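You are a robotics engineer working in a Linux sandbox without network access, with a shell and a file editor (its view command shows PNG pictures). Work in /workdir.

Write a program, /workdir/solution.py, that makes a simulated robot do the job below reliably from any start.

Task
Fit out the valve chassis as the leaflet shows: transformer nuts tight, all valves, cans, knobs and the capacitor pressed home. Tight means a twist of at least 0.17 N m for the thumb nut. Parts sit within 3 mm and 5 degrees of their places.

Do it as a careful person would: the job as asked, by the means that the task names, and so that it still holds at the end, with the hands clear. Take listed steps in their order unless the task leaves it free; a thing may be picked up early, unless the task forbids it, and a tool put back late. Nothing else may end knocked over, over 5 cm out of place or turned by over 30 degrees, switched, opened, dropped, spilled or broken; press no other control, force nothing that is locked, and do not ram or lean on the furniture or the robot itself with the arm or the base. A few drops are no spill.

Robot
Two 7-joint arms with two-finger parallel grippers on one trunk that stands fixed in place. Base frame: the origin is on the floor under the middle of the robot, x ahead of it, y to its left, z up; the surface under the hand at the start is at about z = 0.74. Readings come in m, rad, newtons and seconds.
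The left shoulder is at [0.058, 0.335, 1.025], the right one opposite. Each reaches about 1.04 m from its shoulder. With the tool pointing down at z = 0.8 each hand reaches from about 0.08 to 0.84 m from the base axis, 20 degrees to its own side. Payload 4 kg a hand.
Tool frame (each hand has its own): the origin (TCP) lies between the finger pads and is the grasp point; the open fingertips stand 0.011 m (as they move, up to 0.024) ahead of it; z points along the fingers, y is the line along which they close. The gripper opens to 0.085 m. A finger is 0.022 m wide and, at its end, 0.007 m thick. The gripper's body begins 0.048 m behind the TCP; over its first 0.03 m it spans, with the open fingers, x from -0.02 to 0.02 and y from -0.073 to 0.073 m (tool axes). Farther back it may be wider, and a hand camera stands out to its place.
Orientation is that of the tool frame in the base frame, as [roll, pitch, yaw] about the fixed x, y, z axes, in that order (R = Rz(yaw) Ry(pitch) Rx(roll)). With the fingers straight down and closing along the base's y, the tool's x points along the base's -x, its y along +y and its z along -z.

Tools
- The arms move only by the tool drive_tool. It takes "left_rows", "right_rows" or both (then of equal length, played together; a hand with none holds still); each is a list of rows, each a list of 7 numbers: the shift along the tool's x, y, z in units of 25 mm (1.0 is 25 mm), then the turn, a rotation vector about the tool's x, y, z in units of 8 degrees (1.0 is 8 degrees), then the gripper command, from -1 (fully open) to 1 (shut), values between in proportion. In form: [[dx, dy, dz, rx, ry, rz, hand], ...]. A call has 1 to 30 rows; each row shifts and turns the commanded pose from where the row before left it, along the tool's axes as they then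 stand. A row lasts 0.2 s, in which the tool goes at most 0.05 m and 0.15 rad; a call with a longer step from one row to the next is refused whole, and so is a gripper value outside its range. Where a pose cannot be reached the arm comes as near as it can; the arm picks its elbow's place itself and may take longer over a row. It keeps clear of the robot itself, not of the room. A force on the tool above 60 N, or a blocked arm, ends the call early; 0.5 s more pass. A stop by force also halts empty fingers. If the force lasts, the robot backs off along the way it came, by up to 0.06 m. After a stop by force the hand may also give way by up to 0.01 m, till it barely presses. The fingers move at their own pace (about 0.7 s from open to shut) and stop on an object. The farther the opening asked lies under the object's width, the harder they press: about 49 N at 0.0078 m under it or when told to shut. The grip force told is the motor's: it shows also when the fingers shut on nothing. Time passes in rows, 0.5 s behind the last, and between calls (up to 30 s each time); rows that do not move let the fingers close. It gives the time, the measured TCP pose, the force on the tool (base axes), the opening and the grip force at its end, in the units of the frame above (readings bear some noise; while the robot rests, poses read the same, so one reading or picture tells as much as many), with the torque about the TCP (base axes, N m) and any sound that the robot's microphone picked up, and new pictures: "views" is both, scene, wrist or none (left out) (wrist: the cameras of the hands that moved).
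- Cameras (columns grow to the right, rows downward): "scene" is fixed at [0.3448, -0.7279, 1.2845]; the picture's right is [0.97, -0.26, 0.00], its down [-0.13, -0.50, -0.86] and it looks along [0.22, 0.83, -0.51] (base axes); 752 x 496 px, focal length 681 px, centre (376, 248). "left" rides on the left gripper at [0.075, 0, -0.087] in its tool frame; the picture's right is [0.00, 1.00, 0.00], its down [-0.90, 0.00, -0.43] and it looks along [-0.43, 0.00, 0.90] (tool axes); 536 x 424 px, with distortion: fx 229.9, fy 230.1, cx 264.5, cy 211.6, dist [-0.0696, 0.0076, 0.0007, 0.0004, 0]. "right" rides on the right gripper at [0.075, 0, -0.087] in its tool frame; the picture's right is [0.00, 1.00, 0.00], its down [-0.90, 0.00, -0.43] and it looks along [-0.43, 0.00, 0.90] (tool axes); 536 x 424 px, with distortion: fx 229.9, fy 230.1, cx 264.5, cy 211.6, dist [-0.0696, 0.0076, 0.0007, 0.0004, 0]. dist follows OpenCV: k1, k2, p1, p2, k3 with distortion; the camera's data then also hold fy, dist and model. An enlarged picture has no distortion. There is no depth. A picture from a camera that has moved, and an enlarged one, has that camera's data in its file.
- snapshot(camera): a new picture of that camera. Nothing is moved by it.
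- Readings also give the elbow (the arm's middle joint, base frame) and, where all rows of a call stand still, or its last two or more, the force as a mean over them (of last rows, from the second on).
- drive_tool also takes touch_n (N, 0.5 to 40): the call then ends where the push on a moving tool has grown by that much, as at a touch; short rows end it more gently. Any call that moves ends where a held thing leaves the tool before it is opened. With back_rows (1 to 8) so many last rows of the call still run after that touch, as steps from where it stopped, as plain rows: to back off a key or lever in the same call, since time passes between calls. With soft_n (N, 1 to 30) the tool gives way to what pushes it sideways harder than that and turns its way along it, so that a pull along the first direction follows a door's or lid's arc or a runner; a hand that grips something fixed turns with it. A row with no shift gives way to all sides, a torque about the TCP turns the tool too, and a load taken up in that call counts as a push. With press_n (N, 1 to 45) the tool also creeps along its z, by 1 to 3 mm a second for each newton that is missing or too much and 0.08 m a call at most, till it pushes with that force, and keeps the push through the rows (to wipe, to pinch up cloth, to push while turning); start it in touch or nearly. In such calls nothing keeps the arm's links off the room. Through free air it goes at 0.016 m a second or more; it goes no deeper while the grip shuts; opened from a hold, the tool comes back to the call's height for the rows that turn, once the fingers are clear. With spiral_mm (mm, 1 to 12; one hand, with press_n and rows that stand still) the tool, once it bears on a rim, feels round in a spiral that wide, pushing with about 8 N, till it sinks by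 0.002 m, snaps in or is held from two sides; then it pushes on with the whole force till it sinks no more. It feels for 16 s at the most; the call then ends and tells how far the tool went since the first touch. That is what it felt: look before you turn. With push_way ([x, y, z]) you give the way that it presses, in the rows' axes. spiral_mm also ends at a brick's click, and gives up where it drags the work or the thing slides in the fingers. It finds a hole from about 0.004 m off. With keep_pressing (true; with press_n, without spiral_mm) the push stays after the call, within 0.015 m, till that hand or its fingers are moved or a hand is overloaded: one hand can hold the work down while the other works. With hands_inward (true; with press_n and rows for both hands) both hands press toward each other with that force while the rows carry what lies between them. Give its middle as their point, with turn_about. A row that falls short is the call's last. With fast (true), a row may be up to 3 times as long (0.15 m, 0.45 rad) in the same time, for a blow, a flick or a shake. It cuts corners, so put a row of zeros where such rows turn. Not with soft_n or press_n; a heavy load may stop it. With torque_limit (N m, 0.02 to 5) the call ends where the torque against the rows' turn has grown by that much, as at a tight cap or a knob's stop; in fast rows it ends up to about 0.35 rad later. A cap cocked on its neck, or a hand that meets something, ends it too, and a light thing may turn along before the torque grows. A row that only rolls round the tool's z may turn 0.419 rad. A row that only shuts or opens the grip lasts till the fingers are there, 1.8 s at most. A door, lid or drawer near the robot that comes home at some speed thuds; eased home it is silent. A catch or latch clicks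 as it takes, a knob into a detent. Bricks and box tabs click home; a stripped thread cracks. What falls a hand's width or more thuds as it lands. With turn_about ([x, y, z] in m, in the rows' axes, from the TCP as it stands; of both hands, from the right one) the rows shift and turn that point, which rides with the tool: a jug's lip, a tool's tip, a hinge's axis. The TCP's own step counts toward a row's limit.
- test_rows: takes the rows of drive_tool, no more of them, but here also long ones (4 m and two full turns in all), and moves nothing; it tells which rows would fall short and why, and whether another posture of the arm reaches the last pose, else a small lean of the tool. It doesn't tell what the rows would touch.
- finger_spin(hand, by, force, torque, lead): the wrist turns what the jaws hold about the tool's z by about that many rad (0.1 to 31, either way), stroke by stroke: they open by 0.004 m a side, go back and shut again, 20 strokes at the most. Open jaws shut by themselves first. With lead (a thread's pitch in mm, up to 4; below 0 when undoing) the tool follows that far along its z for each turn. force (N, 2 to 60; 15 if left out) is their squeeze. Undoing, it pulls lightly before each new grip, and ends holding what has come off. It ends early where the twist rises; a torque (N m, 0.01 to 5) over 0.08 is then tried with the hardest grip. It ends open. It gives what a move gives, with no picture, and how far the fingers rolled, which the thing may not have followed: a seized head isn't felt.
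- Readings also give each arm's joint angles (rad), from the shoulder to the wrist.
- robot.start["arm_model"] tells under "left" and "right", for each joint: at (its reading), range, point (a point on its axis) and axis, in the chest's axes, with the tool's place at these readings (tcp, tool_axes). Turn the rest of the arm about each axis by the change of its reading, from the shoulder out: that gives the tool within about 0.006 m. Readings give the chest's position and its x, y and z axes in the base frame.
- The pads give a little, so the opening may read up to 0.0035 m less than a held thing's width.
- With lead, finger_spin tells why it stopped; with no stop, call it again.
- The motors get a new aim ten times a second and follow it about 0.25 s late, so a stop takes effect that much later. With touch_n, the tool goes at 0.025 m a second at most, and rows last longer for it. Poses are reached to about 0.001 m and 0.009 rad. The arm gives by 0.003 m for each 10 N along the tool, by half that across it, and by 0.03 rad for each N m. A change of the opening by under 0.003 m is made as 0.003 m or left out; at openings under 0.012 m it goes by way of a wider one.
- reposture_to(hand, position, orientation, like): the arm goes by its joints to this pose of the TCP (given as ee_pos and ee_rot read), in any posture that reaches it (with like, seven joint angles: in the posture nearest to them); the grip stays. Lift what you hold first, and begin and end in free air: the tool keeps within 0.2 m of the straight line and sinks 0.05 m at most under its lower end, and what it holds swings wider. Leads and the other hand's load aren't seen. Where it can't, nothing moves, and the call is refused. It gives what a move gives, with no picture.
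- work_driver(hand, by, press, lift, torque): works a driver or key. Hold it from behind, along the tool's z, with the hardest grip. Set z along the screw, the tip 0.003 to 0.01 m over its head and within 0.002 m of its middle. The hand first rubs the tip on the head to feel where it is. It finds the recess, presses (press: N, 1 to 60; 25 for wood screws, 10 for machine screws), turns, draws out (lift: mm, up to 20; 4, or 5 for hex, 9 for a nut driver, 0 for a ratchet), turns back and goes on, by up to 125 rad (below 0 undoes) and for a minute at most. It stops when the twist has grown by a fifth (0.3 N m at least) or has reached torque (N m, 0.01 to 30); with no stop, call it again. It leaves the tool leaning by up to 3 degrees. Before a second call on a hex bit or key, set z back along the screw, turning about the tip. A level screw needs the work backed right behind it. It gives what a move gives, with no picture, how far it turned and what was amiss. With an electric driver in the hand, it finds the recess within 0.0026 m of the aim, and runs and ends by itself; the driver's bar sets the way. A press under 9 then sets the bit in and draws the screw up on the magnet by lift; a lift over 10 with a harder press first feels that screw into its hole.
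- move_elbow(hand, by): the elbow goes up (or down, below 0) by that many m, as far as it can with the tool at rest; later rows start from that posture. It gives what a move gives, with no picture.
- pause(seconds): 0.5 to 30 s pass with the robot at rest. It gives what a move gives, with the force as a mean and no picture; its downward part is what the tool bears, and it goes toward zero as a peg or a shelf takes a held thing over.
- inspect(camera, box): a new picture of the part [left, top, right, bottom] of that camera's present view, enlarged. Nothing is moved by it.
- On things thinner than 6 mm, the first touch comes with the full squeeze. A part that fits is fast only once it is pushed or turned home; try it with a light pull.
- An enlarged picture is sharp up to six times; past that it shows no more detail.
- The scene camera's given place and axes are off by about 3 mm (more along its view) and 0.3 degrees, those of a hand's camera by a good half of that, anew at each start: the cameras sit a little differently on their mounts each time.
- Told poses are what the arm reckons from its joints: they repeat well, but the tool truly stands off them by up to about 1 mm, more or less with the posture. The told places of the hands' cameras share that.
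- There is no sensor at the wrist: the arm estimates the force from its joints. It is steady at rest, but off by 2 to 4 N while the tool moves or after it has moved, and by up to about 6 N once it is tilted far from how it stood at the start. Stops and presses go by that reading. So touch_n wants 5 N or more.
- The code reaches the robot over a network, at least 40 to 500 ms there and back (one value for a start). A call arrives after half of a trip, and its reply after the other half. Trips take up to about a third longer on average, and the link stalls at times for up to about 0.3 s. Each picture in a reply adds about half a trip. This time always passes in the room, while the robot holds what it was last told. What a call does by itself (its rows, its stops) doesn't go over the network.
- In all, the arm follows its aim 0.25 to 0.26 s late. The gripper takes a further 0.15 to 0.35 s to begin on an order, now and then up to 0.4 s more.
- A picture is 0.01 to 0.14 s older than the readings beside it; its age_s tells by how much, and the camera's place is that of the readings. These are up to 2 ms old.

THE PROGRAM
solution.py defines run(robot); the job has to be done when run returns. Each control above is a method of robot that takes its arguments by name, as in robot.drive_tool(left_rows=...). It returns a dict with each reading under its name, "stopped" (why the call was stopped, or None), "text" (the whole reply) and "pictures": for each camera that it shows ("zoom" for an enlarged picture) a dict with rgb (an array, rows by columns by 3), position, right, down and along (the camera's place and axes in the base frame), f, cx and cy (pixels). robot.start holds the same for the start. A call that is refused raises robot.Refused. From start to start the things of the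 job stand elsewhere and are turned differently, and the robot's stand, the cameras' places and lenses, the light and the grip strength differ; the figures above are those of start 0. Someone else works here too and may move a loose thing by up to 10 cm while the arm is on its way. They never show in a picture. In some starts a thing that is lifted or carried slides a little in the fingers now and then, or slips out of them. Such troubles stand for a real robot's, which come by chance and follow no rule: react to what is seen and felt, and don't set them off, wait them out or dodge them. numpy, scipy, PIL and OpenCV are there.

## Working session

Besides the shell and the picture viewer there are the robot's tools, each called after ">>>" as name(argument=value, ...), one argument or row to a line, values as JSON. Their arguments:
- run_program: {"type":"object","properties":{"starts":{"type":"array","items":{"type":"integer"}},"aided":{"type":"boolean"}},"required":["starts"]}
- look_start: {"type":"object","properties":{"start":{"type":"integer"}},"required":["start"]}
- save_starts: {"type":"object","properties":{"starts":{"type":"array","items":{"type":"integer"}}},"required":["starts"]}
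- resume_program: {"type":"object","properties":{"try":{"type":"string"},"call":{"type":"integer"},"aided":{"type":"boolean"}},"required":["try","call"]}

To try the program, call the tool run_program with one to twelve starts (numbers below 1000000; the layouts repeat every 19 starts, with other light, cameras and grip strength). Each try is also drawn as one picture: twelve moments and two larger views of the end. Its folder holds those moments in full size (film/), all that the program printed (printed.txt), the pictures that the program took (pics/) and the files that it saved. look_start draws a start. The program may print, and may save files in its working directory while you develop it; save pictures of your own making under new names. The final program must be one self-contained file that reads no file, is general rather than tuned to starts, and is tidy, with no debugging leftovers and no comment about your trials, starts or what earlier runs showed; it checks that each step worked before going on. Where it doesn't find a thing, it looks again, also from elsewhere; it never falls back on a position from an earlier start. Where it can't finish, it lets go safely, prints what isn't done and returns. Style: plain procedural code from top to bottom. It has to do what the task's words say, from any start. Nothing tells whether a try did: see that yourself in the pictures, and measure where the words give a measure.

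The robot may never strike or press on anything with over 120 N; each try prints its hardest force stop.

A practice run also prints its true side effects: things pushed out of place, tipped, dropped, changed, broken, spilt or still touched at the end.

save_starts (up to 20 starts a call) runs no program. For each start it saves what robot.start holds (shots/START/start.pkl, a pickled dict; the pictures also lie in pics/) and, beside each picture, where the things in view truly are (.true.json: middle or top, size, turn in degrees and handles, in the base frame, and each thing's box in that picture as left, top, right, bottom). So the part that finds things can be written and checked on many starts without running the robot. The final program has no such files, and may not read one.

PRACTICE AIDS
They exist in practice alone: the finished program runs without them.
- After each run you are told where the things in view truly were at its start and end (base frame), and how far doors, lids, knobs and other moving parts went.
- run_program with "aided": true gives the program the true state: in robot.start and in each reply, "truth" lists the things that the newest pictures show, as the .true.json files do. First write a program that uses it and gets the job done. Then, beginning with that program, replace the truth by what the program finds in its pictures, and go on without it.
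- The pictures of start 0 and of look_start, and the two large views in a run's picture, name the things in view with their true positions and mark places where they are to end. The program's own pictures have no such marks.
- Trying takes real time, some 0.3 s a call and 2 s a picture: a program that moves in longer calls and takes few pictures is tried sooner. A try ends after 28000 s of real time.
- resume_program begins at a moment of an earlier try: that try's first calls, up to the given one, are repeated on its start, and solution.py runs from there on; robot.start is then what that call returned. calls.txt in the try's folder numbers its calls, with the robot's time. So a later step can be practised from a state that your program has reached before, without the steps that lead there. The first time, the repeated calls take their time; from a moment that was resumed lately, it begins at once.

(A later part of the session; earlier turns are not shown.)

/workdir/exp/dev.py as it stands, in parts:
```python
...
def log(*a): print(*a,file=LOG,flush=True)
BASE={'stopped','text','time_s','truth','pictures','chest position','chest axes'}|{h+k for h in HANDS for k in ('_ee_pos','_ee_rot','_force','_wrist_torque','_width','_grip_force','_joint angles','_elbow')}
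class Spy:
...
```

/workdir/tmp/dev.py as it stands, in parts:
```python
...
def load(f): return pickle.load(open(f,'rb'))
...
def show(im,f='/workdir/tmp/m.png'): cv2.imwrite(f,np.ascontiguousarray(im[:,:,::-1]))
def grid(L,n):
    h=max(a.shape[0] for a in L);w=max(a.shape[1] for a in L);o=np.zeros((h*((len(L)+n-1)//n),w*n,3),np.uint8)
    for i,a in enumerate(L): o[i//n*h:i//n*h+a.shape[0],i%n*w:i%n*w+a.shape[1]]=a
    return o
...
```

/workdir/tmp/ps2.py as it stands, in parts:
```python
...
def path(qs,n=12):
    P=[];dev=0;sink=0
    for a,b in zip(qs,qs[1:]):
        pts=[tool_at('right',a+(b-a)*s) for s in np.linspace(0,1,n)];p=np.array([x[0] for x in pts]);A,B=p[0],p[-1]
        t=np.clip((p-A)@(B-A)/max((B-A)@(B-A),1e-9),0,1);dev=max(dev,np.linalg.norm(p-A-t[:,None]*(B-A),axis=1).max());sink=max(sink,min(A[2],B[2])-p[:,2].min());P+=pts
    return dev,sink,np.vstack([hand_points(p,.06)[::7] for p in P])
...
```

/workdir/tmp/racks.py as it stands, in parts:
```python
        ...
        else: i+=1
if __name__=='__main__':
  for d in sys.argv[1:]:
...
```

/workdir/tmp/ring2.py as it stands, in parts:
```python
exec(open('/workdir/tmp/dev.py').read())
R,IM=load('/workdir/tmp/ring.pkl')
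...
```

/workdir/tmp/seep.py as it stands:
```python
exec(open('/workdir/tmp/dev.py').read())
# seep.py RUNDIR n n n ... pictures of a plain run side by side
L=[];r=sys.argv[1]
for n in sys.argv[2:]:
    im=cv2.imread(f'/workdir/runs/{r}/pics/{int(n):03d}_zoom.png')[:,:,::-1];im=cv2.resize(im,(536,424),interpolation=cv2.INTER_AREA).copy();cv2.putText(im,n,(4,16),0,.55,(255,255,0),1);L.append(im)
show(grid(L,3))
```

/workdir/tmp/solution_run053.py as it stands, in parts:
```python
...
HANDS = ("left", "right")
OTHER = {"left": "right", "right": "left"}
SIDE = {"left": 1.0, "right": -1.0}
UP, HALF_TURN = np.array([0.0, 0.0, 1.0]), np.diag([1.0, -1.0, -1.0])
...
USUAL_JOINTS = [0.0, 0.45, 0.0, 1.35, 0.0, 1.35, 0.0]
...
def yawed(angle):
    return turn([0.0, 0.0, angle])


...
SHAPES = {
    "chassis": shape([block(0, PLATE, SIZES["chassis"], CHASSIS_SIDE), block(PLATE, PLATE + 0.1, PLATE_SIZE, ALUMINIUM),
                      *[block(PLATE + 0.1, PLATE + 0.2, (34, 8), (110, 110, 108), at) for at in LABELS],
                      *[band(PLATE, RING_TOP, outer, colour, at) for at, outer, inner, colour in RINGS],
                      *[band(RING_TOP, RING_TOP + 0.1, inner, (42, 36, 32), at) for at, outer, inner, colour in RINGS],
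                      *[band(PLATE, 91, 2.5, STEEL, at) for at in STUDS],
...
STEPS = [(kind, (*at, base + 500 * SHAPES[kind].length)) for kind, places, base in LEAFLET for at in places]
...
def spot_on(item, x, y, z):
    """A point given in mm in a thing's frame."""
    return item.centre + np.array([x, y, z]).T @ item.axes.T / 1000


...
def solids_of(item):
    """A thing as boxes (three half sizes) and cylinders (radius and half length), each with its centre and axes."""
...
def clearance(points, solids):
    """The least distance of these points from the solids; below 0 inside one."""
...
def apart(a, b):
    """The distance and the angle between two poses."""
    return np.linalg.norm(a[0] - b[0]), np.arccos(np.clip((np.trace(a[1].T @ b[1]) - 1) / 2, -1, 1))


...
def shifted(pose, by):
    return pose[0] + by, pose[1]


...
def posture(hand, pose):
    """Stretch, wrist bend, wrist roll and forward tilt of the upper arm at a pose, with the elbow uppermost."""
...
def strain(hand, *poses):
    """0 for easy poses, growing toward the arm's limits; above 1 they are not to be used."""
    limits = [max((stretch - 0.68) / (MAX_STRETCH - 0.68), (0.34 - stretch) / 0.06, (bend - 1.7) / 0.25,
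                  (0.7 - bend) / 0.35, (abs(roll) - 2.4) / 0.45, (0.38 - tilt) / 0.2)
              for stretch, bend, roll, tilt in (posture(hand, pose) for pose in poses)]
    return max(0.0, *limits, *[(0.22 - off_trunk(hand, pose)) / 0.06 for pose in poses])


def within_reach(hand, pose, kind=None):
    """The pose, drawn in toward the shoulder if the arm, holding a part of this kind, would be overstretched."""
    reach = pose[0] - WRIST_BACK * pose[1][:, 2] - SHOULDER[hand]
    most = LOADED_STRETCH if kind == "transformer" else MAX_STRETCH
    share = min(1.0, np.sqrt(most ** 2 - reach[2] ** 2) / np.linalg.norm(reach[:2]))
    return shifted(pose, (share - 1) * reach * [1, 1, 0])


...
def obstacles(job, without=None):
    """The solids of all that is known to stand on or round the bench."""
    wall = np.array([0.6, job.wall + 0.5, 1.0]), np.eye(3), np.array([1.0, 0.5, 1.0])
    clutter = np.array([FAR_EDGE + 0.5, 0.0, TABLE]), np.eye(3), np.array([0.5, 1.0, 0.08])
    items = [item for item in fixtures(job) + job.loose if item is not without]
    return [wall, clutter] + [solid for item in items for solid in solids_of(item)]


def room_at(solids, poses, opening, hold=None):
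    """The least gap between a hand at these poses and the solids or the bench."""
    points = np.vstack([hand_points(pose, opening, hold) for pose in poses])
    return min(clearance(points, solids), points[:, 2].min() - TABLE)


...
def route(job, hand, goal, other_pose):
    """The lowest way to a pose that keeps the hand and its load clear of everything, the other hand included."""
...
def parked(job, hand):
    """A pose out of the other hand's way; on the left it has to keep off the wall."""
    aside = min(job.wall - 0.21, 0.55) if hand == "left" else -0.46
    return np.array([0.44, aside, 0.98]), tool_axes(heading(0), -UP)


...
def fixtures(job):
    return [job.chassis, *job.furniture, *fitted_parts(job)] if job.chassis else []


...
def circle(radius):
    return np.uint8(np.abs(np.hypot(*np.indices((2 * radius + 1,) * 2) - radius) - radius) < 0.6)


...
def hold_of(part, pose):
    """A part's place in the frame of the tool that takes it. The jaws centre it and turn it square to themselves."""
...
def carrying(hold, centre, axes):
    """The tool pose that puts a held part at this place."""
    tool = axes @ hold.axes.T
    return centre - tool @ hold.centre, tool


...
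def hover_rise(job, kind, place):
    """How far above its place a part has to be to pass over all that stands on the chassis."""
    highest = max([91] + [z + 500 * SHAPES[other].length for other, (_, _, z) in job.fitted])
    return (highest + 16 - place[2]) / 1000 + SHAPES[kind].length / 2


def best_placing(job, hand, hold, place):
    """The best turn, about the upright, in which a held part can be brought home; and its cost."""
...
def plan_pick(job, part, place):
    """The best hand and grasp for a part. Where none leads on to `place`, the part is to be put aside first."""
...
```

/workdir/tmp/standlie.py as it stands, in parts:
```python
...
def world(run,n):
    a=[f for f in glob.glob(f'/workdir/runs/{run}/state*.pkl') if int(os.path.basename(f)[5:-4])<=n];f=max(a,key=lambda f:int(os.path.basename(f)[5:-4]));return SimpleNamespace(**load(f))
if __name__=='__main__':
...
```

```bash
cd /workdir && python3 tmp/seep.py 054_start459 127 164 200 203 239 241 281 316 357 >/dev/null; sed -n '/^def capsized/,/^def plan_pick/p' src/*.py | head -230
```

```text
def capsized(part):
    return part.kind in FLAT_PARTS and part.axes[2, 2] < 0.5


def flipped(part):
    return thing(part.kind, part.centre, part.axes @ HALF_TURN)


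def swap_ends(can):
    """Take a can's other end for its base. Its body stays where it is, so its pins go to that end."""
    can.centre, can.axes = can.centre + can.axes[:, 2] * 0.0065 * (SHAPES[can.kind].pins > 0), can.axes @ HALF_TURN


def resting_turns(kind):
    """The turns in which a part can rest. Of a lying can's two ends either may be its base."""
    model, on_side = SHAPES[kind], turn([0, np.pi / 2, 0])
    on_end = [np.eye(3)] + [HALF_TURN] * (not model.dome)
    yaws = [yawed(angle) for angle in np.radians(np.arange(0, 360, 18))]
    if kind == "transformer":
        return ([yaw @ axes for axes in on_end for yaw in yaws[:10]]
                + [yaw @ axes for axes in (on_side, on_side @ yawed(np.pi / 2)) for yaw in yaws])
    return on_end + [yaw @ on_side for yaw in yaws[:20 if model.dome or kind == "nut" else 10]]


def resting_poses(job, kind, view, place):
    """The ways in which a part seen toward this place may be resting: on the bench, a rack or the chassis."""
    pixel, poses = project(view, place), []
    for floor, pins_at in ((0.0, 0.0), (0.015, 0.0085), (0.045, 0.051), (0.082, 0.082)):
        if not floor or abs(floor_at(job, back_project(view, pixel, TABLE + floor + 0.012)) - TABLE - floor) < 0.001:
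            for axes in resting_turns(kind):
                base = pins_at if SHAPES[kind].pins and axes[2, 2] > 0.5 else floor
                poses.append(thing(kind, back_project(view, pixel, TABLE + base + half_height(kind, axes)), axes))
    return poses


def overlap(a, b):
    """Whether two parts would take up the same room."""
    model = SHAPES[a.kind]
    half = min(0.33 * model.length, model.length / 2 - 0.6 * model.radius)
    core = a.centre + np.linspace(-half, half, 7)[:, None] * a.axes[:, 2]
    return clearance(core, solids_of(b)) < 0.5 * model.radius


def views_of(views, part, known, most, scale, half=0.09):
    """Top views round a part, from the cameras nearest above it that see it past the known things."""
    neighbours = [item for item in known if item.kind in PARTS and np.linalg.norm(item.centre - part.centre) < 0.12]
    solids, ray = [solid for item in neighbours for solid in solids_of(item)], np.linspace(0.02, 0.1, 9)[:, None]
    near = sorted(views, key=lambda view: awkwardness(view, part.centre))[:most + 1]
    near = near[:1] + [view for view in near[1:] if margin_in(view, part.centre) >= 50]
    clear = [view for view in near if clearance(part.centre + ray * unit(view.position - part.centre), solids) > 0]
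    return [set_background(top_view(view, part.centre, half, scale), known) for view in (clear or near)[:most]]


def brightness_at(view, points):
    pixels = project(view, points).astype(np.float32)
    return cv2.remap(view.image[..., 2], pixels[..., 0], pixels[..., 1], cv2.INTER_LINEAR)


def base_shows(view, can):
    """Whether the end of a lying can that is taken for its base shows thin bright pins, or a dark opening."""
    model, axis = SHAPES[can.kind], can.axes[:, 2]
    across = can.centre - axis * model.length / 2 + np.linspace(-0.012, 0.012, 61)[:, None] * np.cross(UP, axis)
    if not model.pins:
        return brightness_at(view, across[16:-16] + np.linspace(-0.005, 0.005, 7)[:, None, None] * UP).mean() < -1.85
    profile = brightness_at(view, across + np.linspace(0.0015, 0.006, 10)[:, None, None] * axis).mean(0, keepdims=True)
    return cv2.morphologyEx(profile, cv2.MORPH_TOPHAT, np.ones((1, 7)))[0, 7:-7].max() > 0.2


def circle(radius):
    return np.uint8(np.abs(np.hypot(*np.indices((2 * radius + 1,) * 2) - radius) - radius) < 0.6)


def upper_face(view, can):
    """The upper end of a standing can as if seen from straight above, and its shades."""
    face = top_view(view, can.centre + UP * SHAPES[can.kind].length / 2, 0.0165, 2000).image
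    return face, cv2.blur(face @ np.float32([0.3, 0, 1]), (5, 5))


def top_shows(view, can):
    """Whether a can on end has its top up: the capacitor's isn't blue, and the others have a ring round a dark spot."""
    face, shade = upper_face(view, can)
    if can.kind == "capacitor":
        return np.median(face[23:-23, 23:-23, 1]) < 1.45
    return (cv2.erode(shade, circle(11)) - shade)[13:-13, 13:-13].max() > 0.3


def caps_its_valve(job, views, part):
    """Whether a screening can stands over the valve that is next to get one: a pale ring on dark ground shows there."""
    if part.kind != "screening can" or not stands_where_due(job, part):
        return False
    shade = upper_face(min(views, key=lambda view: awkwardness(view, part.centre + 0.03 * UP)), part)[1]
    ground = np.maximum(shade, cv2.dilate(shade, circle(20)))
    return (cv2.erode(shade, circle(11)) - ground)[13:-13, 13:-13].max() > 0.12


def collar_shows(view, nut):
    """Whether more than a narrow hole breaks the even face of a nut that stands on end."""
    face = top_view(view, nut.centre + 0.008 * UP, 0.0095, 4000).image
    face = face[np.hypot(*np.indices(face.shape[:2]) - len(face) // 2) <= len(face) // 2]
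    return (np.linalg.norm((face - np.median(face, axis=0)) * [0.2, 0.2, 1], axis=1) > 0.3).mean() > 0.15


def wafer_brightness(view, valve):
    """How bright a lying valve is all across, just above its pins, where the pale wafer should be."""
    model, axis, angles = SHAPES[valve.kind], valve.axes[:, 2], np.linspace(-0.7, 0.7, 15)
    facing = tool_axes(view.position - valve.centre, axis).T[:2]
    arc = model.radius * np.column_stack([np.cos(angles), np.sin(angles)]) @ facing
    arcs = valve.centre + (np.linspace(0.005, 0.017, 25)[:, None, None] - model.length / 2) * axis + arc
    return min(np.convolve(np.percentile(brightness_at(view, arcs), 25, axis=1), np.ones(5) / 5, "valid").max(), 0.3)


def right_way_round(views, known, part):
    """A lying valve, or a can or nut on end that is seen from above, with its base where the pictures show it."""
    view = min(views, key=lambda view: awkwardness(view, part.centre))
    if part.kind in (*CANS, "nut") and not is_lying(part) and unit(view.position - part.centre)[2] > 0.65:
        upright = top_shows(view, part) if part.kind in CANS else not collar_shows(view, part)
        return thing(part.kind, part.centre, np.eye(3) if upright else HALF_TURN)
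    if not is_lying(part) or not SHAPES[part.kind].dome:
        return part
    top, = views_of([view], part, known, 1, 1400)
    ways = [match(top, way, 0.008) for way in (part, flipped(part))]
    has_wafer = part.kind != "large valve"
    return max(ways, key=lambda way: way.fit + 0.3 * has_wafer * wafer_brightness(view, way))


def right_way_up(view, known, part):
    """A part resting in the way that fits the picture best; in a tie, as it was thought to.

    Which end of a long part or of a standing nut is its base is not decided here."""
    foot, pixel = part.centre[2] - half_height(part.kind, part.axes), project(view, part.centre)
    coarse, fine = (views_of([view], part, known, 1, scale, 0.14) for scale in (600, 2000))
    ways = [thing(part.kind, back_project(view, pixel, foot + half_height(part.kind, axes)), axes)
            for axes in resting_turns(part.kind)]
    ways = [best_of([match_all(coarse, way, 0.012) for way in group])
            for _, group in groupby(ways, lambda way: np.round(way.axes[2]).tolist())]
    ways += [flipped(way) for way in ways if is_lying(way)]
    ways = [refine(fine, way, 0.005, (6, 3, 1.5) if has_heading(way) else ()) for way in ways]
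    best = max(ways, key=lambda way: way.fit + 0.01 * (way.axes[:, 2] @ part.axes[:, 2] > 0.7))
    if part.kind not in FLAT_PARTS:
        return best if is_lying(best) != is_lying(part) and best.fit > max(part.fit + 0.08, 0.7) else part
    return part if part.kind == "nut" and not is_lying(best) and not is_lying(part) else best


def merit(part):
    """A match's fit beside what is usual for its kind, less a doubt where it rests in an unlikely way."""
    doubt = 0.05 * capsized(part) if part.kind in FLAT_PARTS else 0.15 * (not is_lying(part))
    return part.fit / USUAL_FIT.get(part.kind, 0.85) - doubt


def rests_soundly(job, part):
    """Whether a part's lowest point is at the height of what lies under it."""
    foot = part.centre[2] - half_height(part.kind, part.axes)
    return on_bench(job, part.centre) and abs(foot - floor_at(job, part.centre)) < 0.01


def candidates_at(job, views, view, place, kinds, known):
    """The likeliest parts, of these kinds, to be what a picture shows at a place."""
    top = set_background(top_view(view, place, 0.11, 330), known)
    rough = []
    for kind in kinds:
        matches = [match(top, pose, SHAPES[kind].length / 3 + 0.01) for pose in resting_poses(job, kind, view, place)]
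        matches = sorted((part for part in matches if part.fit > 0.1), key=merit, reverse=True)
        for lying in (True, False):
            rough += islice((part for part in matches if is_lying(part) == lying and rests_soundly(job, part)), 1)
    return [refine(views_of(views, part, known, 2, 700), part, 0.006, (6, 3)) for part in sorted(rough, key=merit)[-4:]]


def likeliest_set(candidates, credits, wanted):
    """The candidates of the highest credit in all that neither overlap nor outnumber their kind."""
    if not candidates:
        return []
    clashes = [np.isin(range(len(candidates)), (i, j)) for (i, a), (j, b) in combinations(enumerate(candidates), 2)
               if np.linalg.norm(a.centre - b.centre) < 0.07 and (overlap(a, b) or overlap(b, a))]
    kinds = [[part.kind == kind for part in candidates] for kind in wanted]
    limits = np.array(kinds + clashes, float), 0, [*wanted.values()] + [1] * len(clashes)
    chosen = milp(-np.array(credits), integrality=1, bounds=(0, 1), constraints=limits).x
    return [part for part, taken in zip(candidates, chosen) if taken > 0.5]


def times_missed(job, part):
    """How often a part of this kind was looked for here in vain."""
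    return sum(ghost.kind == part.kind and overlap(part, ghost) for ghost in job.ghosts)


def credit_of(job, part):
    """How far a matched part is to be believed."""
    if any(overlap(part, other) for other in fitted_parts(job)):
        return -1.0
    by_clutter = part.centre[0] > FAR_EDGE - 0.05
    doubt = 0.15 * times_missed(job, part) + 0.1 * on_chassis(job, part) + 0.25 * by_clutter
    return merit(part) - doubt + 0.15 * stands_where_due(job, part)


def strange_spots(job, views, known, least):
    """The spots on the bench that the known things leave unexplained, each with the picture that shows it."""
    whole = bench_map(views, TABLE + 0.012, 500, known)
    blobs = cv2.GaussianBlur(cv2.erode(np.minimum(whole.strange, 5), np.ones((3, 3))), (0, 0), 3)
    seeds = (blobs == cv2.dilate(blobs, np.ones((13, 13)))) & (blobs > least)
    return [(views[i], place) for i, place in zip(whole.witness[seeds], whole.places[seeds]) if on_bench(job, place)]


def find_parts(job, views):
    """The loose parts: ever fainter spots are tried against each kind of which too few are found beyond doubt.

    First it tries where parts were last seen, and whether the next one to be fitted was left at its place."""
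    def others(part):
        return known + [other for other in found if other is not part]

    due = next_due(job)
    capping = [due] if caps_its_valve(job, views, due) else []
    known = fixtures(job) + capping
    wanted = {kind: SHAPES[kind].count - sum(item.kind == kind for item in known) for kind in PARTS}
    found, tried = [], [refine(views_of(views, part, known, 2, 700), part, 0.004, (3,)) for part in [*job.loose, due]]
    for faintest, least in ((0.7, 0.55), (0.4, 0.4), (0.1, 0.25)):
        sure = [part for part in found if credit_of(job, part) > 0.72]
        missing = [kind for kind in PARTS if sum(part.kind == kind for part in sure) < wanted[kind]]
        if not missing:
            break
        for view, place in strange_spots(job, views, known + sure, faintest):
            tried += candidates_at(job, views, view, place, missing, known + sure)
        for _ in range(2):
            likely = [part for part in tried if credit_of(job, part) > least]
            found = likeliest_set(likely, [credit_of(job, part) - 0.9 * least for part in likely], wanted)
            for part in found:
                part.fit = min(part.fit, match_all(views_of(views, part, others(part), 2, 700), part, 0.004).fit + 0.15)
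    for i, part in enumerate(found):
        tops = views_of(views, part, others(part), 2, 1200)
        found[i] = refine(tops, right_way_round(views, others(part), part), 0.004, (3, 1.5))
    return capping + found
```

View /workdir/tmp/m.png

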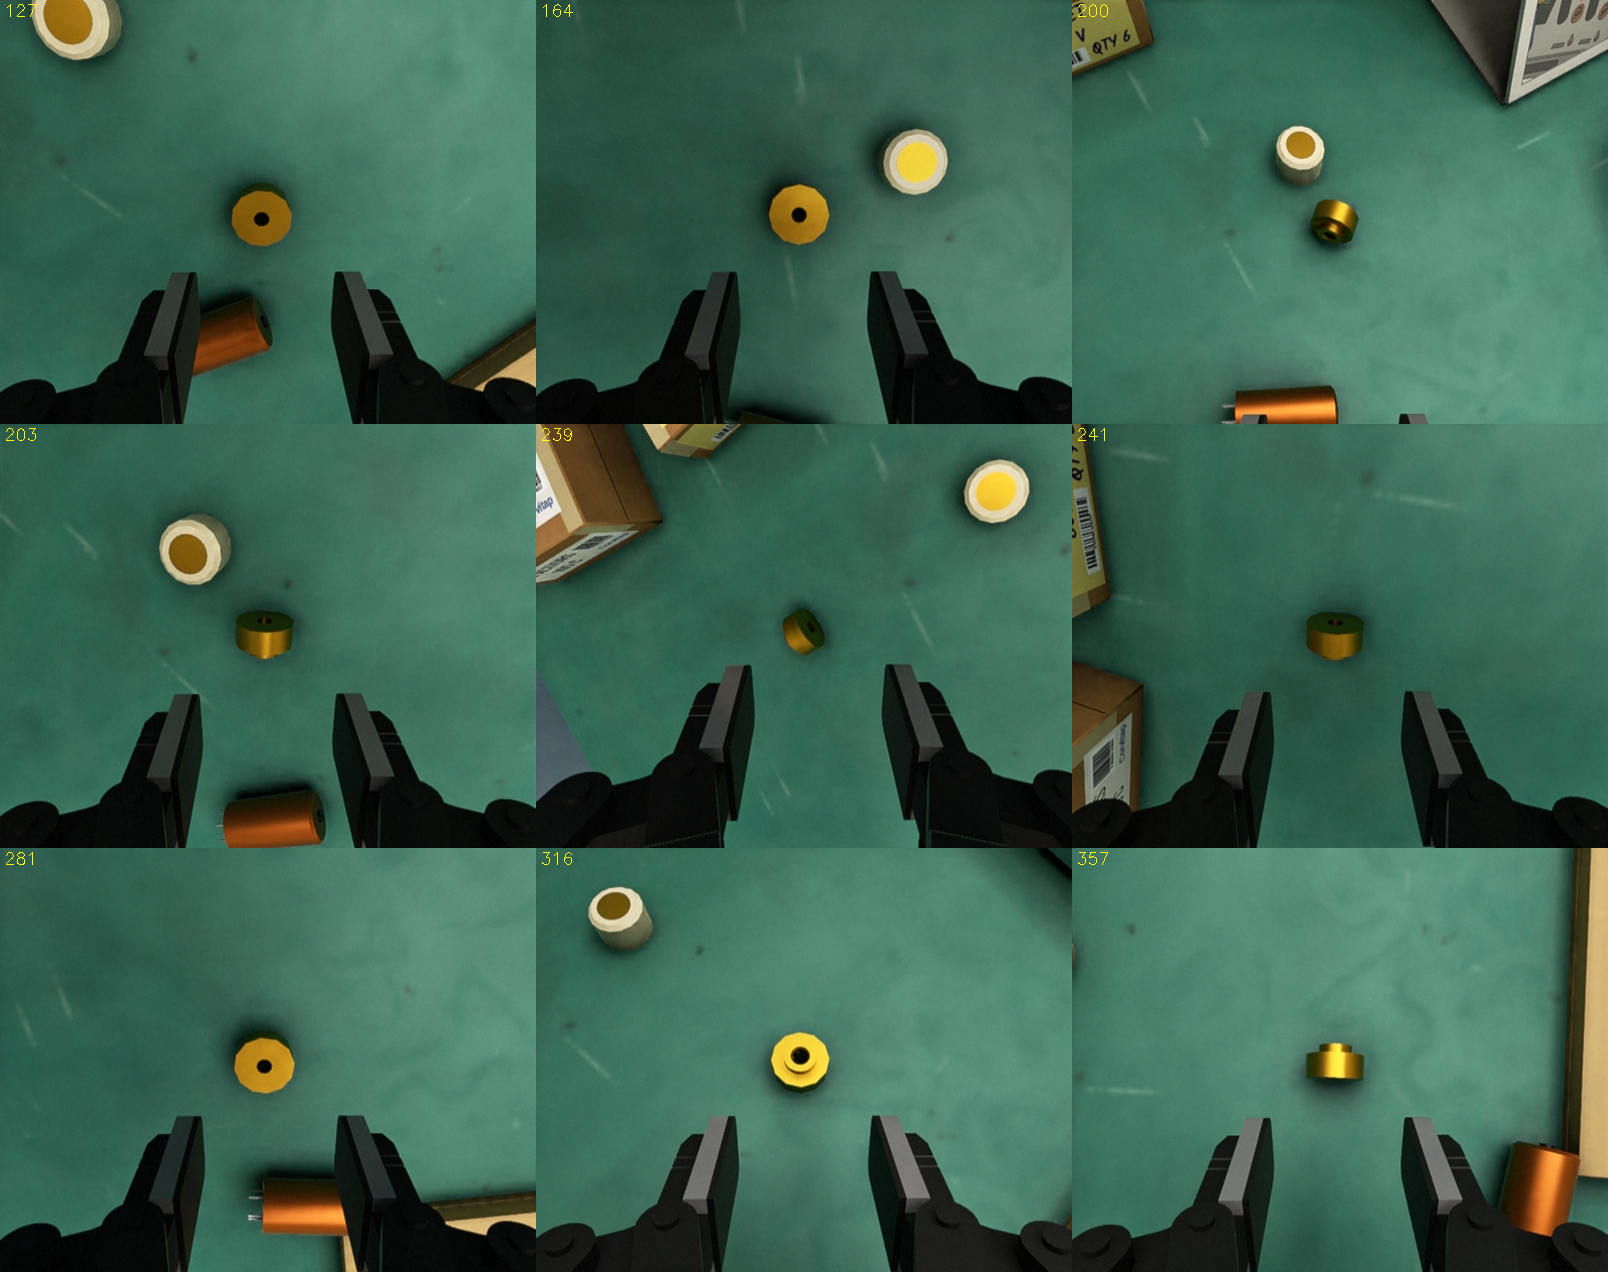

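```bash
cd /workdir && ls -d runs/*_start* | wc -l; cat runs/*/printed.txt | grep slipped | sort | uniq -c; echo; grep -c slipped runs/*/printed.txt | grep -v ':0' | tr '\n' ' ' | sed 's#runs/##g; s#/printed.txt##g'; echo; grep -l "transformer slipped" runs/*/printed.txt; sed -n '/^def hover_rise/,/^def /p;/^def best_placing/,/^def /p;/^def effort/,/^def /p' src/*.py; ls runs/044_start400 runs/052_start424 | head -30
```

```text
269
      7 Setback: the capacitor slipped out of the fingers.
      9 Setback: the coil can slipped out of the fingers.
      9 Setback: the knob slipped out of the fingers.
      9 Setback: the large valve slipped out of the fingers.
     29 Setback: the nut slipped out of the fingers.
      5 Setback: the screening can slipped out of the fingers.
      5 Setback: the small valve slipped out of the fingers.
      8 Setback: the tall valve slipped out of the fingers.
     15 Setback: the transformer slipped out of the fingers.

014_start22:3 017_start52:1 017_start55:4 021_start57:7 021_start58:5 021_start62:7 021_start64:7 023_start104:1 023_start116:1 023_start95:1 024_start104:3 024_start120:3 024_start121:3 025_start120:4 025_start121:5 025_start122:6 025_start123:1 025_start2:1 030_start211:1 030_start215:1 030_start217:1 031_start304:1 031_start309:1 031_start311:1 032_start300:1 032_start304:1 032_start309:1 032_start311:2 033_start320:1 035_start325:1 037_start338:1 038_start347:1 039_start358:1 039_start359:1 043_start404:3 043_start406:1 044_start413:2 044_start420:1 044_start422:1 046_start428:1 046_start429:1 051_start428:1 053_start436:1 054_start459:4 
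runs/017_start55/printed.txt
runs/021_start57/printed.txt
runs/024_start120/printed.txt
runs/024_start121/printed.txt
runs/025_start120/printed.txt
runs/025_start121/printed.txt
runs/025_start122/printed.txt
runs/025_start123/printed.txt
runs/031_start309/printed.txt
runs/043_start404/printed.txt
runs/044_start422/printed.txt
runs/046_start428/printed.txt
runs/054_start459/printed.txt
def effort(job, hand, *poses):
    """A cost for poses near the arm's limits, or near one that it has failed to reach."""
    load = strain(hand, *poses)
    failures = sum(alike(pose, goal, 0.05, 0.3) for pose in poses for goal in job.unreached)
    return np.inf if load > 1 else 2 * load + 2 * (load > 0.96) + 3 * failures


def overreach(hand, pose, kind):
def hover_rise(job, kind, place):
    """How far above its place a part has to be to pass over all that stands on the chassis."""
    highest = max([91] + [z + 500 * SHAPES[other].length for other, (_, _, z) in job.fitted])
    return (highest + 16 - place[2]) / 1000 + SHAPES[kind].length / 2


def best_placing(job, hand, hold, place):
def best_placing(job, hand, hold, place):
    """The best turn, about the upright, in which a held part can be brought home; and its cost."""
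    best = np.inf, None
    if hold.axes[2, 2] > (-0.999 if hold.kind == "nut" else -0.85 if hold.kind == "transformer" else -0.88):
        return best
    solids, rise = obstacles(job), hover_rise(job, hold.kind, place)
    opening = 2 * SHAPES[hold.kind].radius + 0.008 if abs(hold.axes[1, 1]) < 0.5 or hold.kind != "transformer" else 0.08
    for angle in np.radians(np.arange(0, 360, 180 if hold.kind == "transformer" else 15)):
        pose = carrying(hold, spot_on(job.chassis, *place), job.chassis.axes @ yawed(angle))
        above = shifted(pose, (rise - 0.01) * UP)
        cost = effort(job, hand, pose, above) + overreach(hand, above, hold.kind) + 0.2 * abs(posture(hand, pose)[2])
        if cost < best[0]:
            lowest = shifted(pose, 0.006 * UP) if hold.kind == "nut" else pose
            cost += crowding(clearance(hand_points(lowest, opening), solids) - 0.001)
            best = min(best, (cost, angle), key=lambda option: option[0])
    return best


def best_receiving(job, hand, kind, taken, place):
runs/052_start424:
calls.txt
film
film.png
log.txt
pic003.pkl
pic004.pkl
pic006.pkl
pic007.pkl
pic009.pkl
pic010.pkl
pic012.pkl
pic013.pkl
pic015.pkl
pic016.pkl
pic018.pkl
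pic019.pkl
pic021.pkl
pic022.pkl
pic024.pkl
pic025.pkl
pic027.pkl
pic028.pkl
pic030.pkl
pic032.pkl
pic035.pkl
pic037.pkl
pic039.pkl
pic050.pkl
pic059.pklls: cannot access 'runs/044_start400': No such file or directory
```

```bash
cd /workdir && cat tmp/dev.py | head -60; cat tmp/mockrun.sh; ls tmp/*.py | tr '\n' ' '; ls runs/*/state0*.pkl | awk -F/ '{print $2}' | sort -u | wc -l; nproc
```

```text
import sys,pickle,glob,time
import numpy as np
for f in sorted(glob.glob('/workdir/src/*.py')): exec(compile(open(f).read(),f,'exec'))
np.set_printoptions(suppress=True,linewidth=200,precision=4)
def load(f): return pickle.load(open(f,'rb'))
def survey_views(i):
    d=load(f'/workdir/data/survey{i}.pkl')
    return [make_view(p,p['hand'],np.zeros(6)) for p in d['pics']],d['truth']
def unfeat(F):
    F=F[...,:3]+np.array([10*(80-140)/368,10*(118-140)/368,np.log(368)])
    tot=np.exp(F[...,2]);a=F[...,0]*tot/10;b=F[...,1]*tot/10;g=(tot-30-a-b)/3
    return np.clip(np.stack([g+a,g,g+b],-1),0,255).astype(np.uint8)
def show(im,f='/workdir/tmp/m.png'): cv2.imwrite(f,np.ascontiguousarray(im[:,:,::-1]))
def grid(L,n):
    h=max(a.shape[0] for a in L);w=max(a.shape[1] for a in L);o=np.zeros((h*((len(L)+n-1)//n),w*n,3),np.uint8)
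    for i,a in enumerate(L): o[i//n*h:i//n*h+a.shape[0],i%n*w:i%n*w+a.shape[1]]=a
    return o
cv2.setNumThreads(1)
np.set_printoptions(legacy='1.25')
def pic(run,n,mount):
    p=load(f'/workdir/runs/{run}/pic{n:03d}.pkl');return make_view(p,p['hand'],mount[p['hand']])
def state_at(run,n,kind='state'):
    f=max(f for f in glob.glob(f'/workdir/runs/{run}/{kind}*.pkl') if int(f[-7:-4])<=n);return SimpleNamespace(**{"unreached":[],**load(f)})
# run the built solution.py (with harness) on the mock, full perception
mkdir -p /tmp/mk_start$1; cd /tmp/mk_start$1; rm -f *; OMP_NUM_THREADS=1 python3 - <<PY
import sys,runpy;sys.argv=['x','-p']
exec(open('/workdir/tmp/mock.py').read())
m=Mock($1%19);runpy.run_path('/workdir/solution.py')['run'](m);print($1,'done',len(m.done),'t',round(m.t),'cpu',round(m.cput))
PY
grep -E "TROUBLE|END" log.txt | head
tmp/aim.py tmp/align.py tmp/at.py tmp/base.py tmp/calcache.py tmp/calchk.py tmp/calcmp.py tmp/calcmp2.py tmp/calcmp3.py tmp/calib.py tmp/calraw.py tmp/closefit.py tmp/collar.py tmp/collar2.py tmp/collar3.py tmp/colours.py tmp/crop.py tmp/crops.py tmp/d1.py tmp/dev.py tmp/drops.py tmp/e1.py tmp/e10.py tmp/e11.py tmp/e2.py tmp/e3.py tmp/e4.py tmp/e5.py tmp/e6.py tmp/e7.py tmp/e8.py tmp/e9.py tmp/ed.py tmp/endcheck.py tmp/ends.py tmp/ends2.py tmp/ends3.py tmp/ends4.py tmp/ends5.py tmp/evaldrop.py tmp/evalfind.py tmp/evalflat.py tmp/evalnew.py tmp/fitch.py tmp/geo.py tmp/gives.py tmp/h3.py tmp/hard.py tmp/hover.py tmp/hover2.py tmp/hover4.py tmp/hover5.py tmp/hover6.py tmp/hovers.py tmp/joints.py tmp/jumps.py tmp/mksamples.py tmp/mktruth.py tmp/mock.py tmp/mont.py tmp/mosaic.py tmp/nutcrops.py tmp/nutcue.py tmp/nutpics.py tmp/nuts.py tmp/nutshow.py tmp/pics.py tmp/plain.py tmp/posturestudy.py tmp/presses.py tmp/ps2.py tmp/q.py tmp/r392.py tmp/r402.py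 tmp/r428.py tmp/r428b.py tmp/racks.py tmp/ref.py tmp/replay.py tmp/resurvey.py tmp/resurvey2.py tmp/ring.py tmp/ring2.py tmp/see.py tmp/seedtest.py tmp/seedtest2.py tmp/seep.py tmp/side.py tmp/sl2.py tmp/sl3.py tmp/sl4.py tmp/sl5.py tmp/sl6.py tmp/sol_large_first.py tmp/solution_017.py tmp/solution_run031.py tmp/solution_run044.py tmp/solution_run046.py tmp/solution_run053.py tmp/stand.py tmp/stand2.py tmp/stand3.py tmp/standlie.py tmp/t1.py tmp/t117.py tmp/t123.py tmp/t2.py tmp/t3.py tmp/t4.py tmp/t5.py tmp/t55.py tmp/t6.py tmp/t7.py tmp/t8.py tmp/t9.py tmp/t_tip.py tmp/top5.py tmp/top6.py tmp/touch.py tmp/truth.py tmp/tunelie.py tmp/v.py tmp/wafer.py tmp/wafer2.py tmp/wafer3.py tmp/wafer4.py 155
2
```

```bash
cd /workdir && cat > tmp/bow.py <<'EOF'
exec(open('/workdir/tmp/dev.py').read())
import re
seen={}
for d in sorted(glob.glob('/workdir/runs/0[2-4]*_start*'),reverse=True):
    s=int(d.rsplit('start',1)[1]);fs=sorted(glob.glob(d+'/state*.pkl'))
    if not fs or s%19 in seen: continue
    st=load(fs[0])
    if st['fitted'] or len(st['loose'])!=18: continue
    seen[s%19]=(d,st)
print(sorted(seen))
def carry(st):
    job=SimpleNamespace(**{"unreached":[],"give":np.zeros(3),**st});job.aim=dict(job.aim);job.hold=dict(job.hold);job.opening=dict(job.opening)
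    kind,place=STEPS[0];part=[p for p in job.loose if p.kind==kind][0]
    job.now={h+k:v for h in HANDS for k,v in (('_width',0.085),('_joint angles',USUAL_JOINTS))}
    plan=plan_pick(job,part,place)
    if plan.aside: return None
    hand=plan.hand;job.loose=[p for p in job.loose if p is not part];job.hold[hand]=hold=hold_of(part,plan.way.pose)
    job.aim[hand]=within_reach(hand,shifted(plan.way.pose,0.025*UP),kind);job.now[hand+'_width']=0.052;job.opening[hand]=0
    job.now[hand+'_joint angles']=[0]*6+[SIDE[hand]*posture(hand,job.aim[hand])[2]]
    angle=best_placing(job,hand,hold,place)[1]
    planned=carrying(hold,spot_on(job.chassis,*place),job.chassis.axes@yawed(angle))
    goal=within_reach(hand,shifted(planned,hover_rise(job,kind,place)*UP))
    return job,hand,goal
if __name__=='__main__':
  L=[]
  for k in sorted(seen):
    c=carry(seen[k][1])
    if not c: print(k,'aside');continue
    job,hand,goal=c;t=time.time();path=route(job,hand,goal,parked(job,OTHER[hand]));t=time.time()-t
    full=[job.aim[hand]]+path;P=np.array([p[0] for p in full]);rnd=[p for p in job.loose]
    d=np.array([min(clearance(np.array([[*p[:2],q.centre[2]]]),solids_of(q)) for q in rnd) for p in P[1:]])
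    steps=[apart(a,b) for a,b in zip(full,full[1:])]
    print(k,hand,'rows',len(path),'over parts',int((d<0.04).sum()),'near',int((d<0.06).sum()),'zmax %.3f'%P[:,2].max(),'room %.3f'%room_at(obstacles(job),path[1:],0.052,job.hold[hand]),'strain %.2f'%strain(hand,*path),'step',np.max(steps,0),'cpu %.2f'%t)
    im=np.full((300,330,3),255,np.uint8);px=lambda p:(int((0.72-p[1])*380),int((1.0-p[0])*380))
    for it in fixtures(job)+job.loose:
        pts=it.centre+SHAPES[it.kind].points.reshape(-1,3)@it.axes.T
        cv2.fillConvexPoly(im,cv2.convexHull(np.int32([px(p) for p in pts])),(200,0,0) if it in job.loose else (170,170,170)) if False else cv2.fillConvexPoly(im,cv2.convexHull(np.int32([px(p) for p in pts])),(200,0,0) if any(it is q for q in job.loose) else (170,170,170))
    for p,e in zip(P,[1,*d]): cv2.circle(im,px(p),3,(255,150,0) if e<0.04 else (0,0,255),-1)
    cv2.putText(im,str(k),(3,14),0,.5,(0,0,0),1);im[-1]=im[:,-1]=0;L.append(im)
  show(grid(L,5))
EOF
python3 tmp/bow.py
```

```text
[0, 1, 2, 3, 4, 5, 6, 7, 8, 9, 10, 11, 12, 13, 14, 15, 16, 17, 18]
0 left rows 9 over parts 0 near 3 zmax 0.877 room 0.016 strain 0.00 step [0.041  0.1248] cpu 0.08
1 left rows 13 over parts 4 near 6 zmax 0.877 room 0.016 strain 0.10 step [0.0469 0.1295] cpu 0.14
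2 left rows 6 over parts 0 near 0 zmax 0.876 room 0.016 strain 0.00 step [0.0465 0.0196] cpu 0.06
3 left rows 11 over parts 4 near 8 zmax 0.876 room 0.016 strain 0.50 step [0.0419 0.0213] cpu 0.12
4 left rows 30 over parts 5 near 11 zmax 0.877 room 0.014 strain 0.07 step [0.041  0.1363] cpu 0.38
5 left rows 17 over parts 4 near 6 zmax 0.877 room 0.016 strain 0.28 step [0.041  0.1372] cpu 0.14
6 left rows 14 over parts 0 near 2 zmax 0.877 room 0.016 strain 0.48 step [0.0423 0.1295] cpu 0.16
7 left rows 14 over parts 4 near 8 zmax 0.877 room 0.016 strain 0.36 step [0.0431 0.0004] cpu 0.14
8 left rows 11 over parts 0 near 0 zmax 0.876 room 0.016 strain 0.04 step [0.041  0.1249] cpu 0.06
9 left rows 16 over parts 8 near 10 zmax 0.877 room 0.014 strain 0.18 step [0.041  0.1303] cpu 0.15
10 left rows 12 over parts 0 near 0 zmax 0.876 room 0.016 strain 0.00 step [0.0457 0.0595] cpu 0.07
11 left rows 17 over parts 7 near 9 zmax 0.877 room 0.014 strain 0.48 step [0.0412 0.1372] cpu 0.17
12 left rows 16 over parts 0 near 5 zmax 0.877 room 0.016 strain 0.00 step [0.041  0.1355] cpu 0.14
13 left rows 10 over parts 5 near 6 zmax 0.876 room 0.016 strain 0.00 step [0.0466 0.0393] cpu 0.10
14 left rows 24 over parts 0 near 0 zmax 0.902 room 0.016 strain 0.00 step [0.0357 0.1391] cpu 0.38
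15 left rows 8 over parts 3 near 4 zmax 0.876 room 0.016 strain 0.22 step [0.0454 0.0134] cpu 0.07
16 left rows 35 over parts 7 near 14 zmax 0.877 room 0.015 strain 0.70 step [0.041  0.1366] cpu 0.42
17 left rows 10 over parts 2 near 4 zmax 0.872 room 0.016 strain 0.48 step [0.0433 0.0231] cpu 0.10
18 left rows 24 over parts 9 near 12 zmax 0.876 room 0.016 strain 0.00 step [0.041  0.1355] cpu 0.21
```

View /workdir/tmp/m.png

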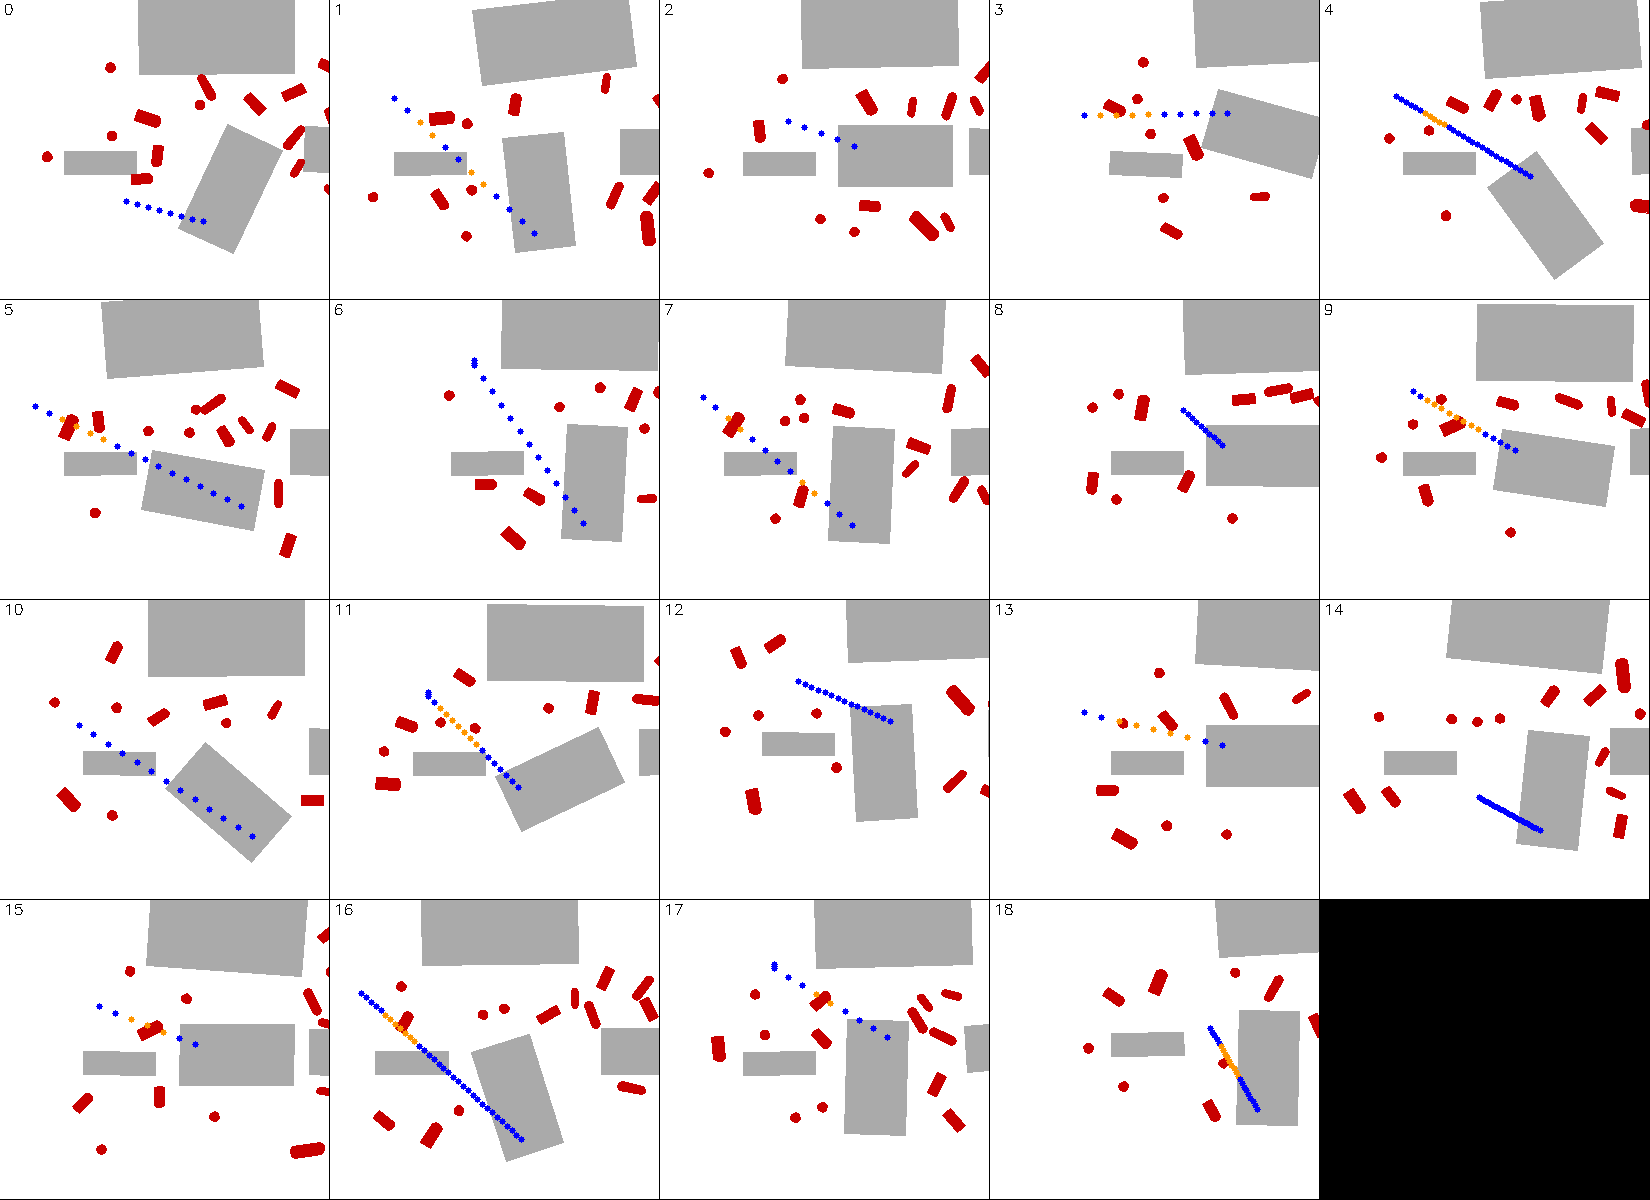

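```bash
cd /workdir && python3 tmp/endcheck.py 054 '{"448":[0.506,0.223],"449":[0.682,0.112],"450":[0.615,0.109],"451":[0.393,0.144],"452":[0.619,0.204],"453":[0.367,0.218],"454":[0.641,0.121],"455":[0.451,0.017],"456":[0.415,0.183],"457":[0.385,0.182],"458":[0.616,0.208]}'
```

```text
(no output)
```

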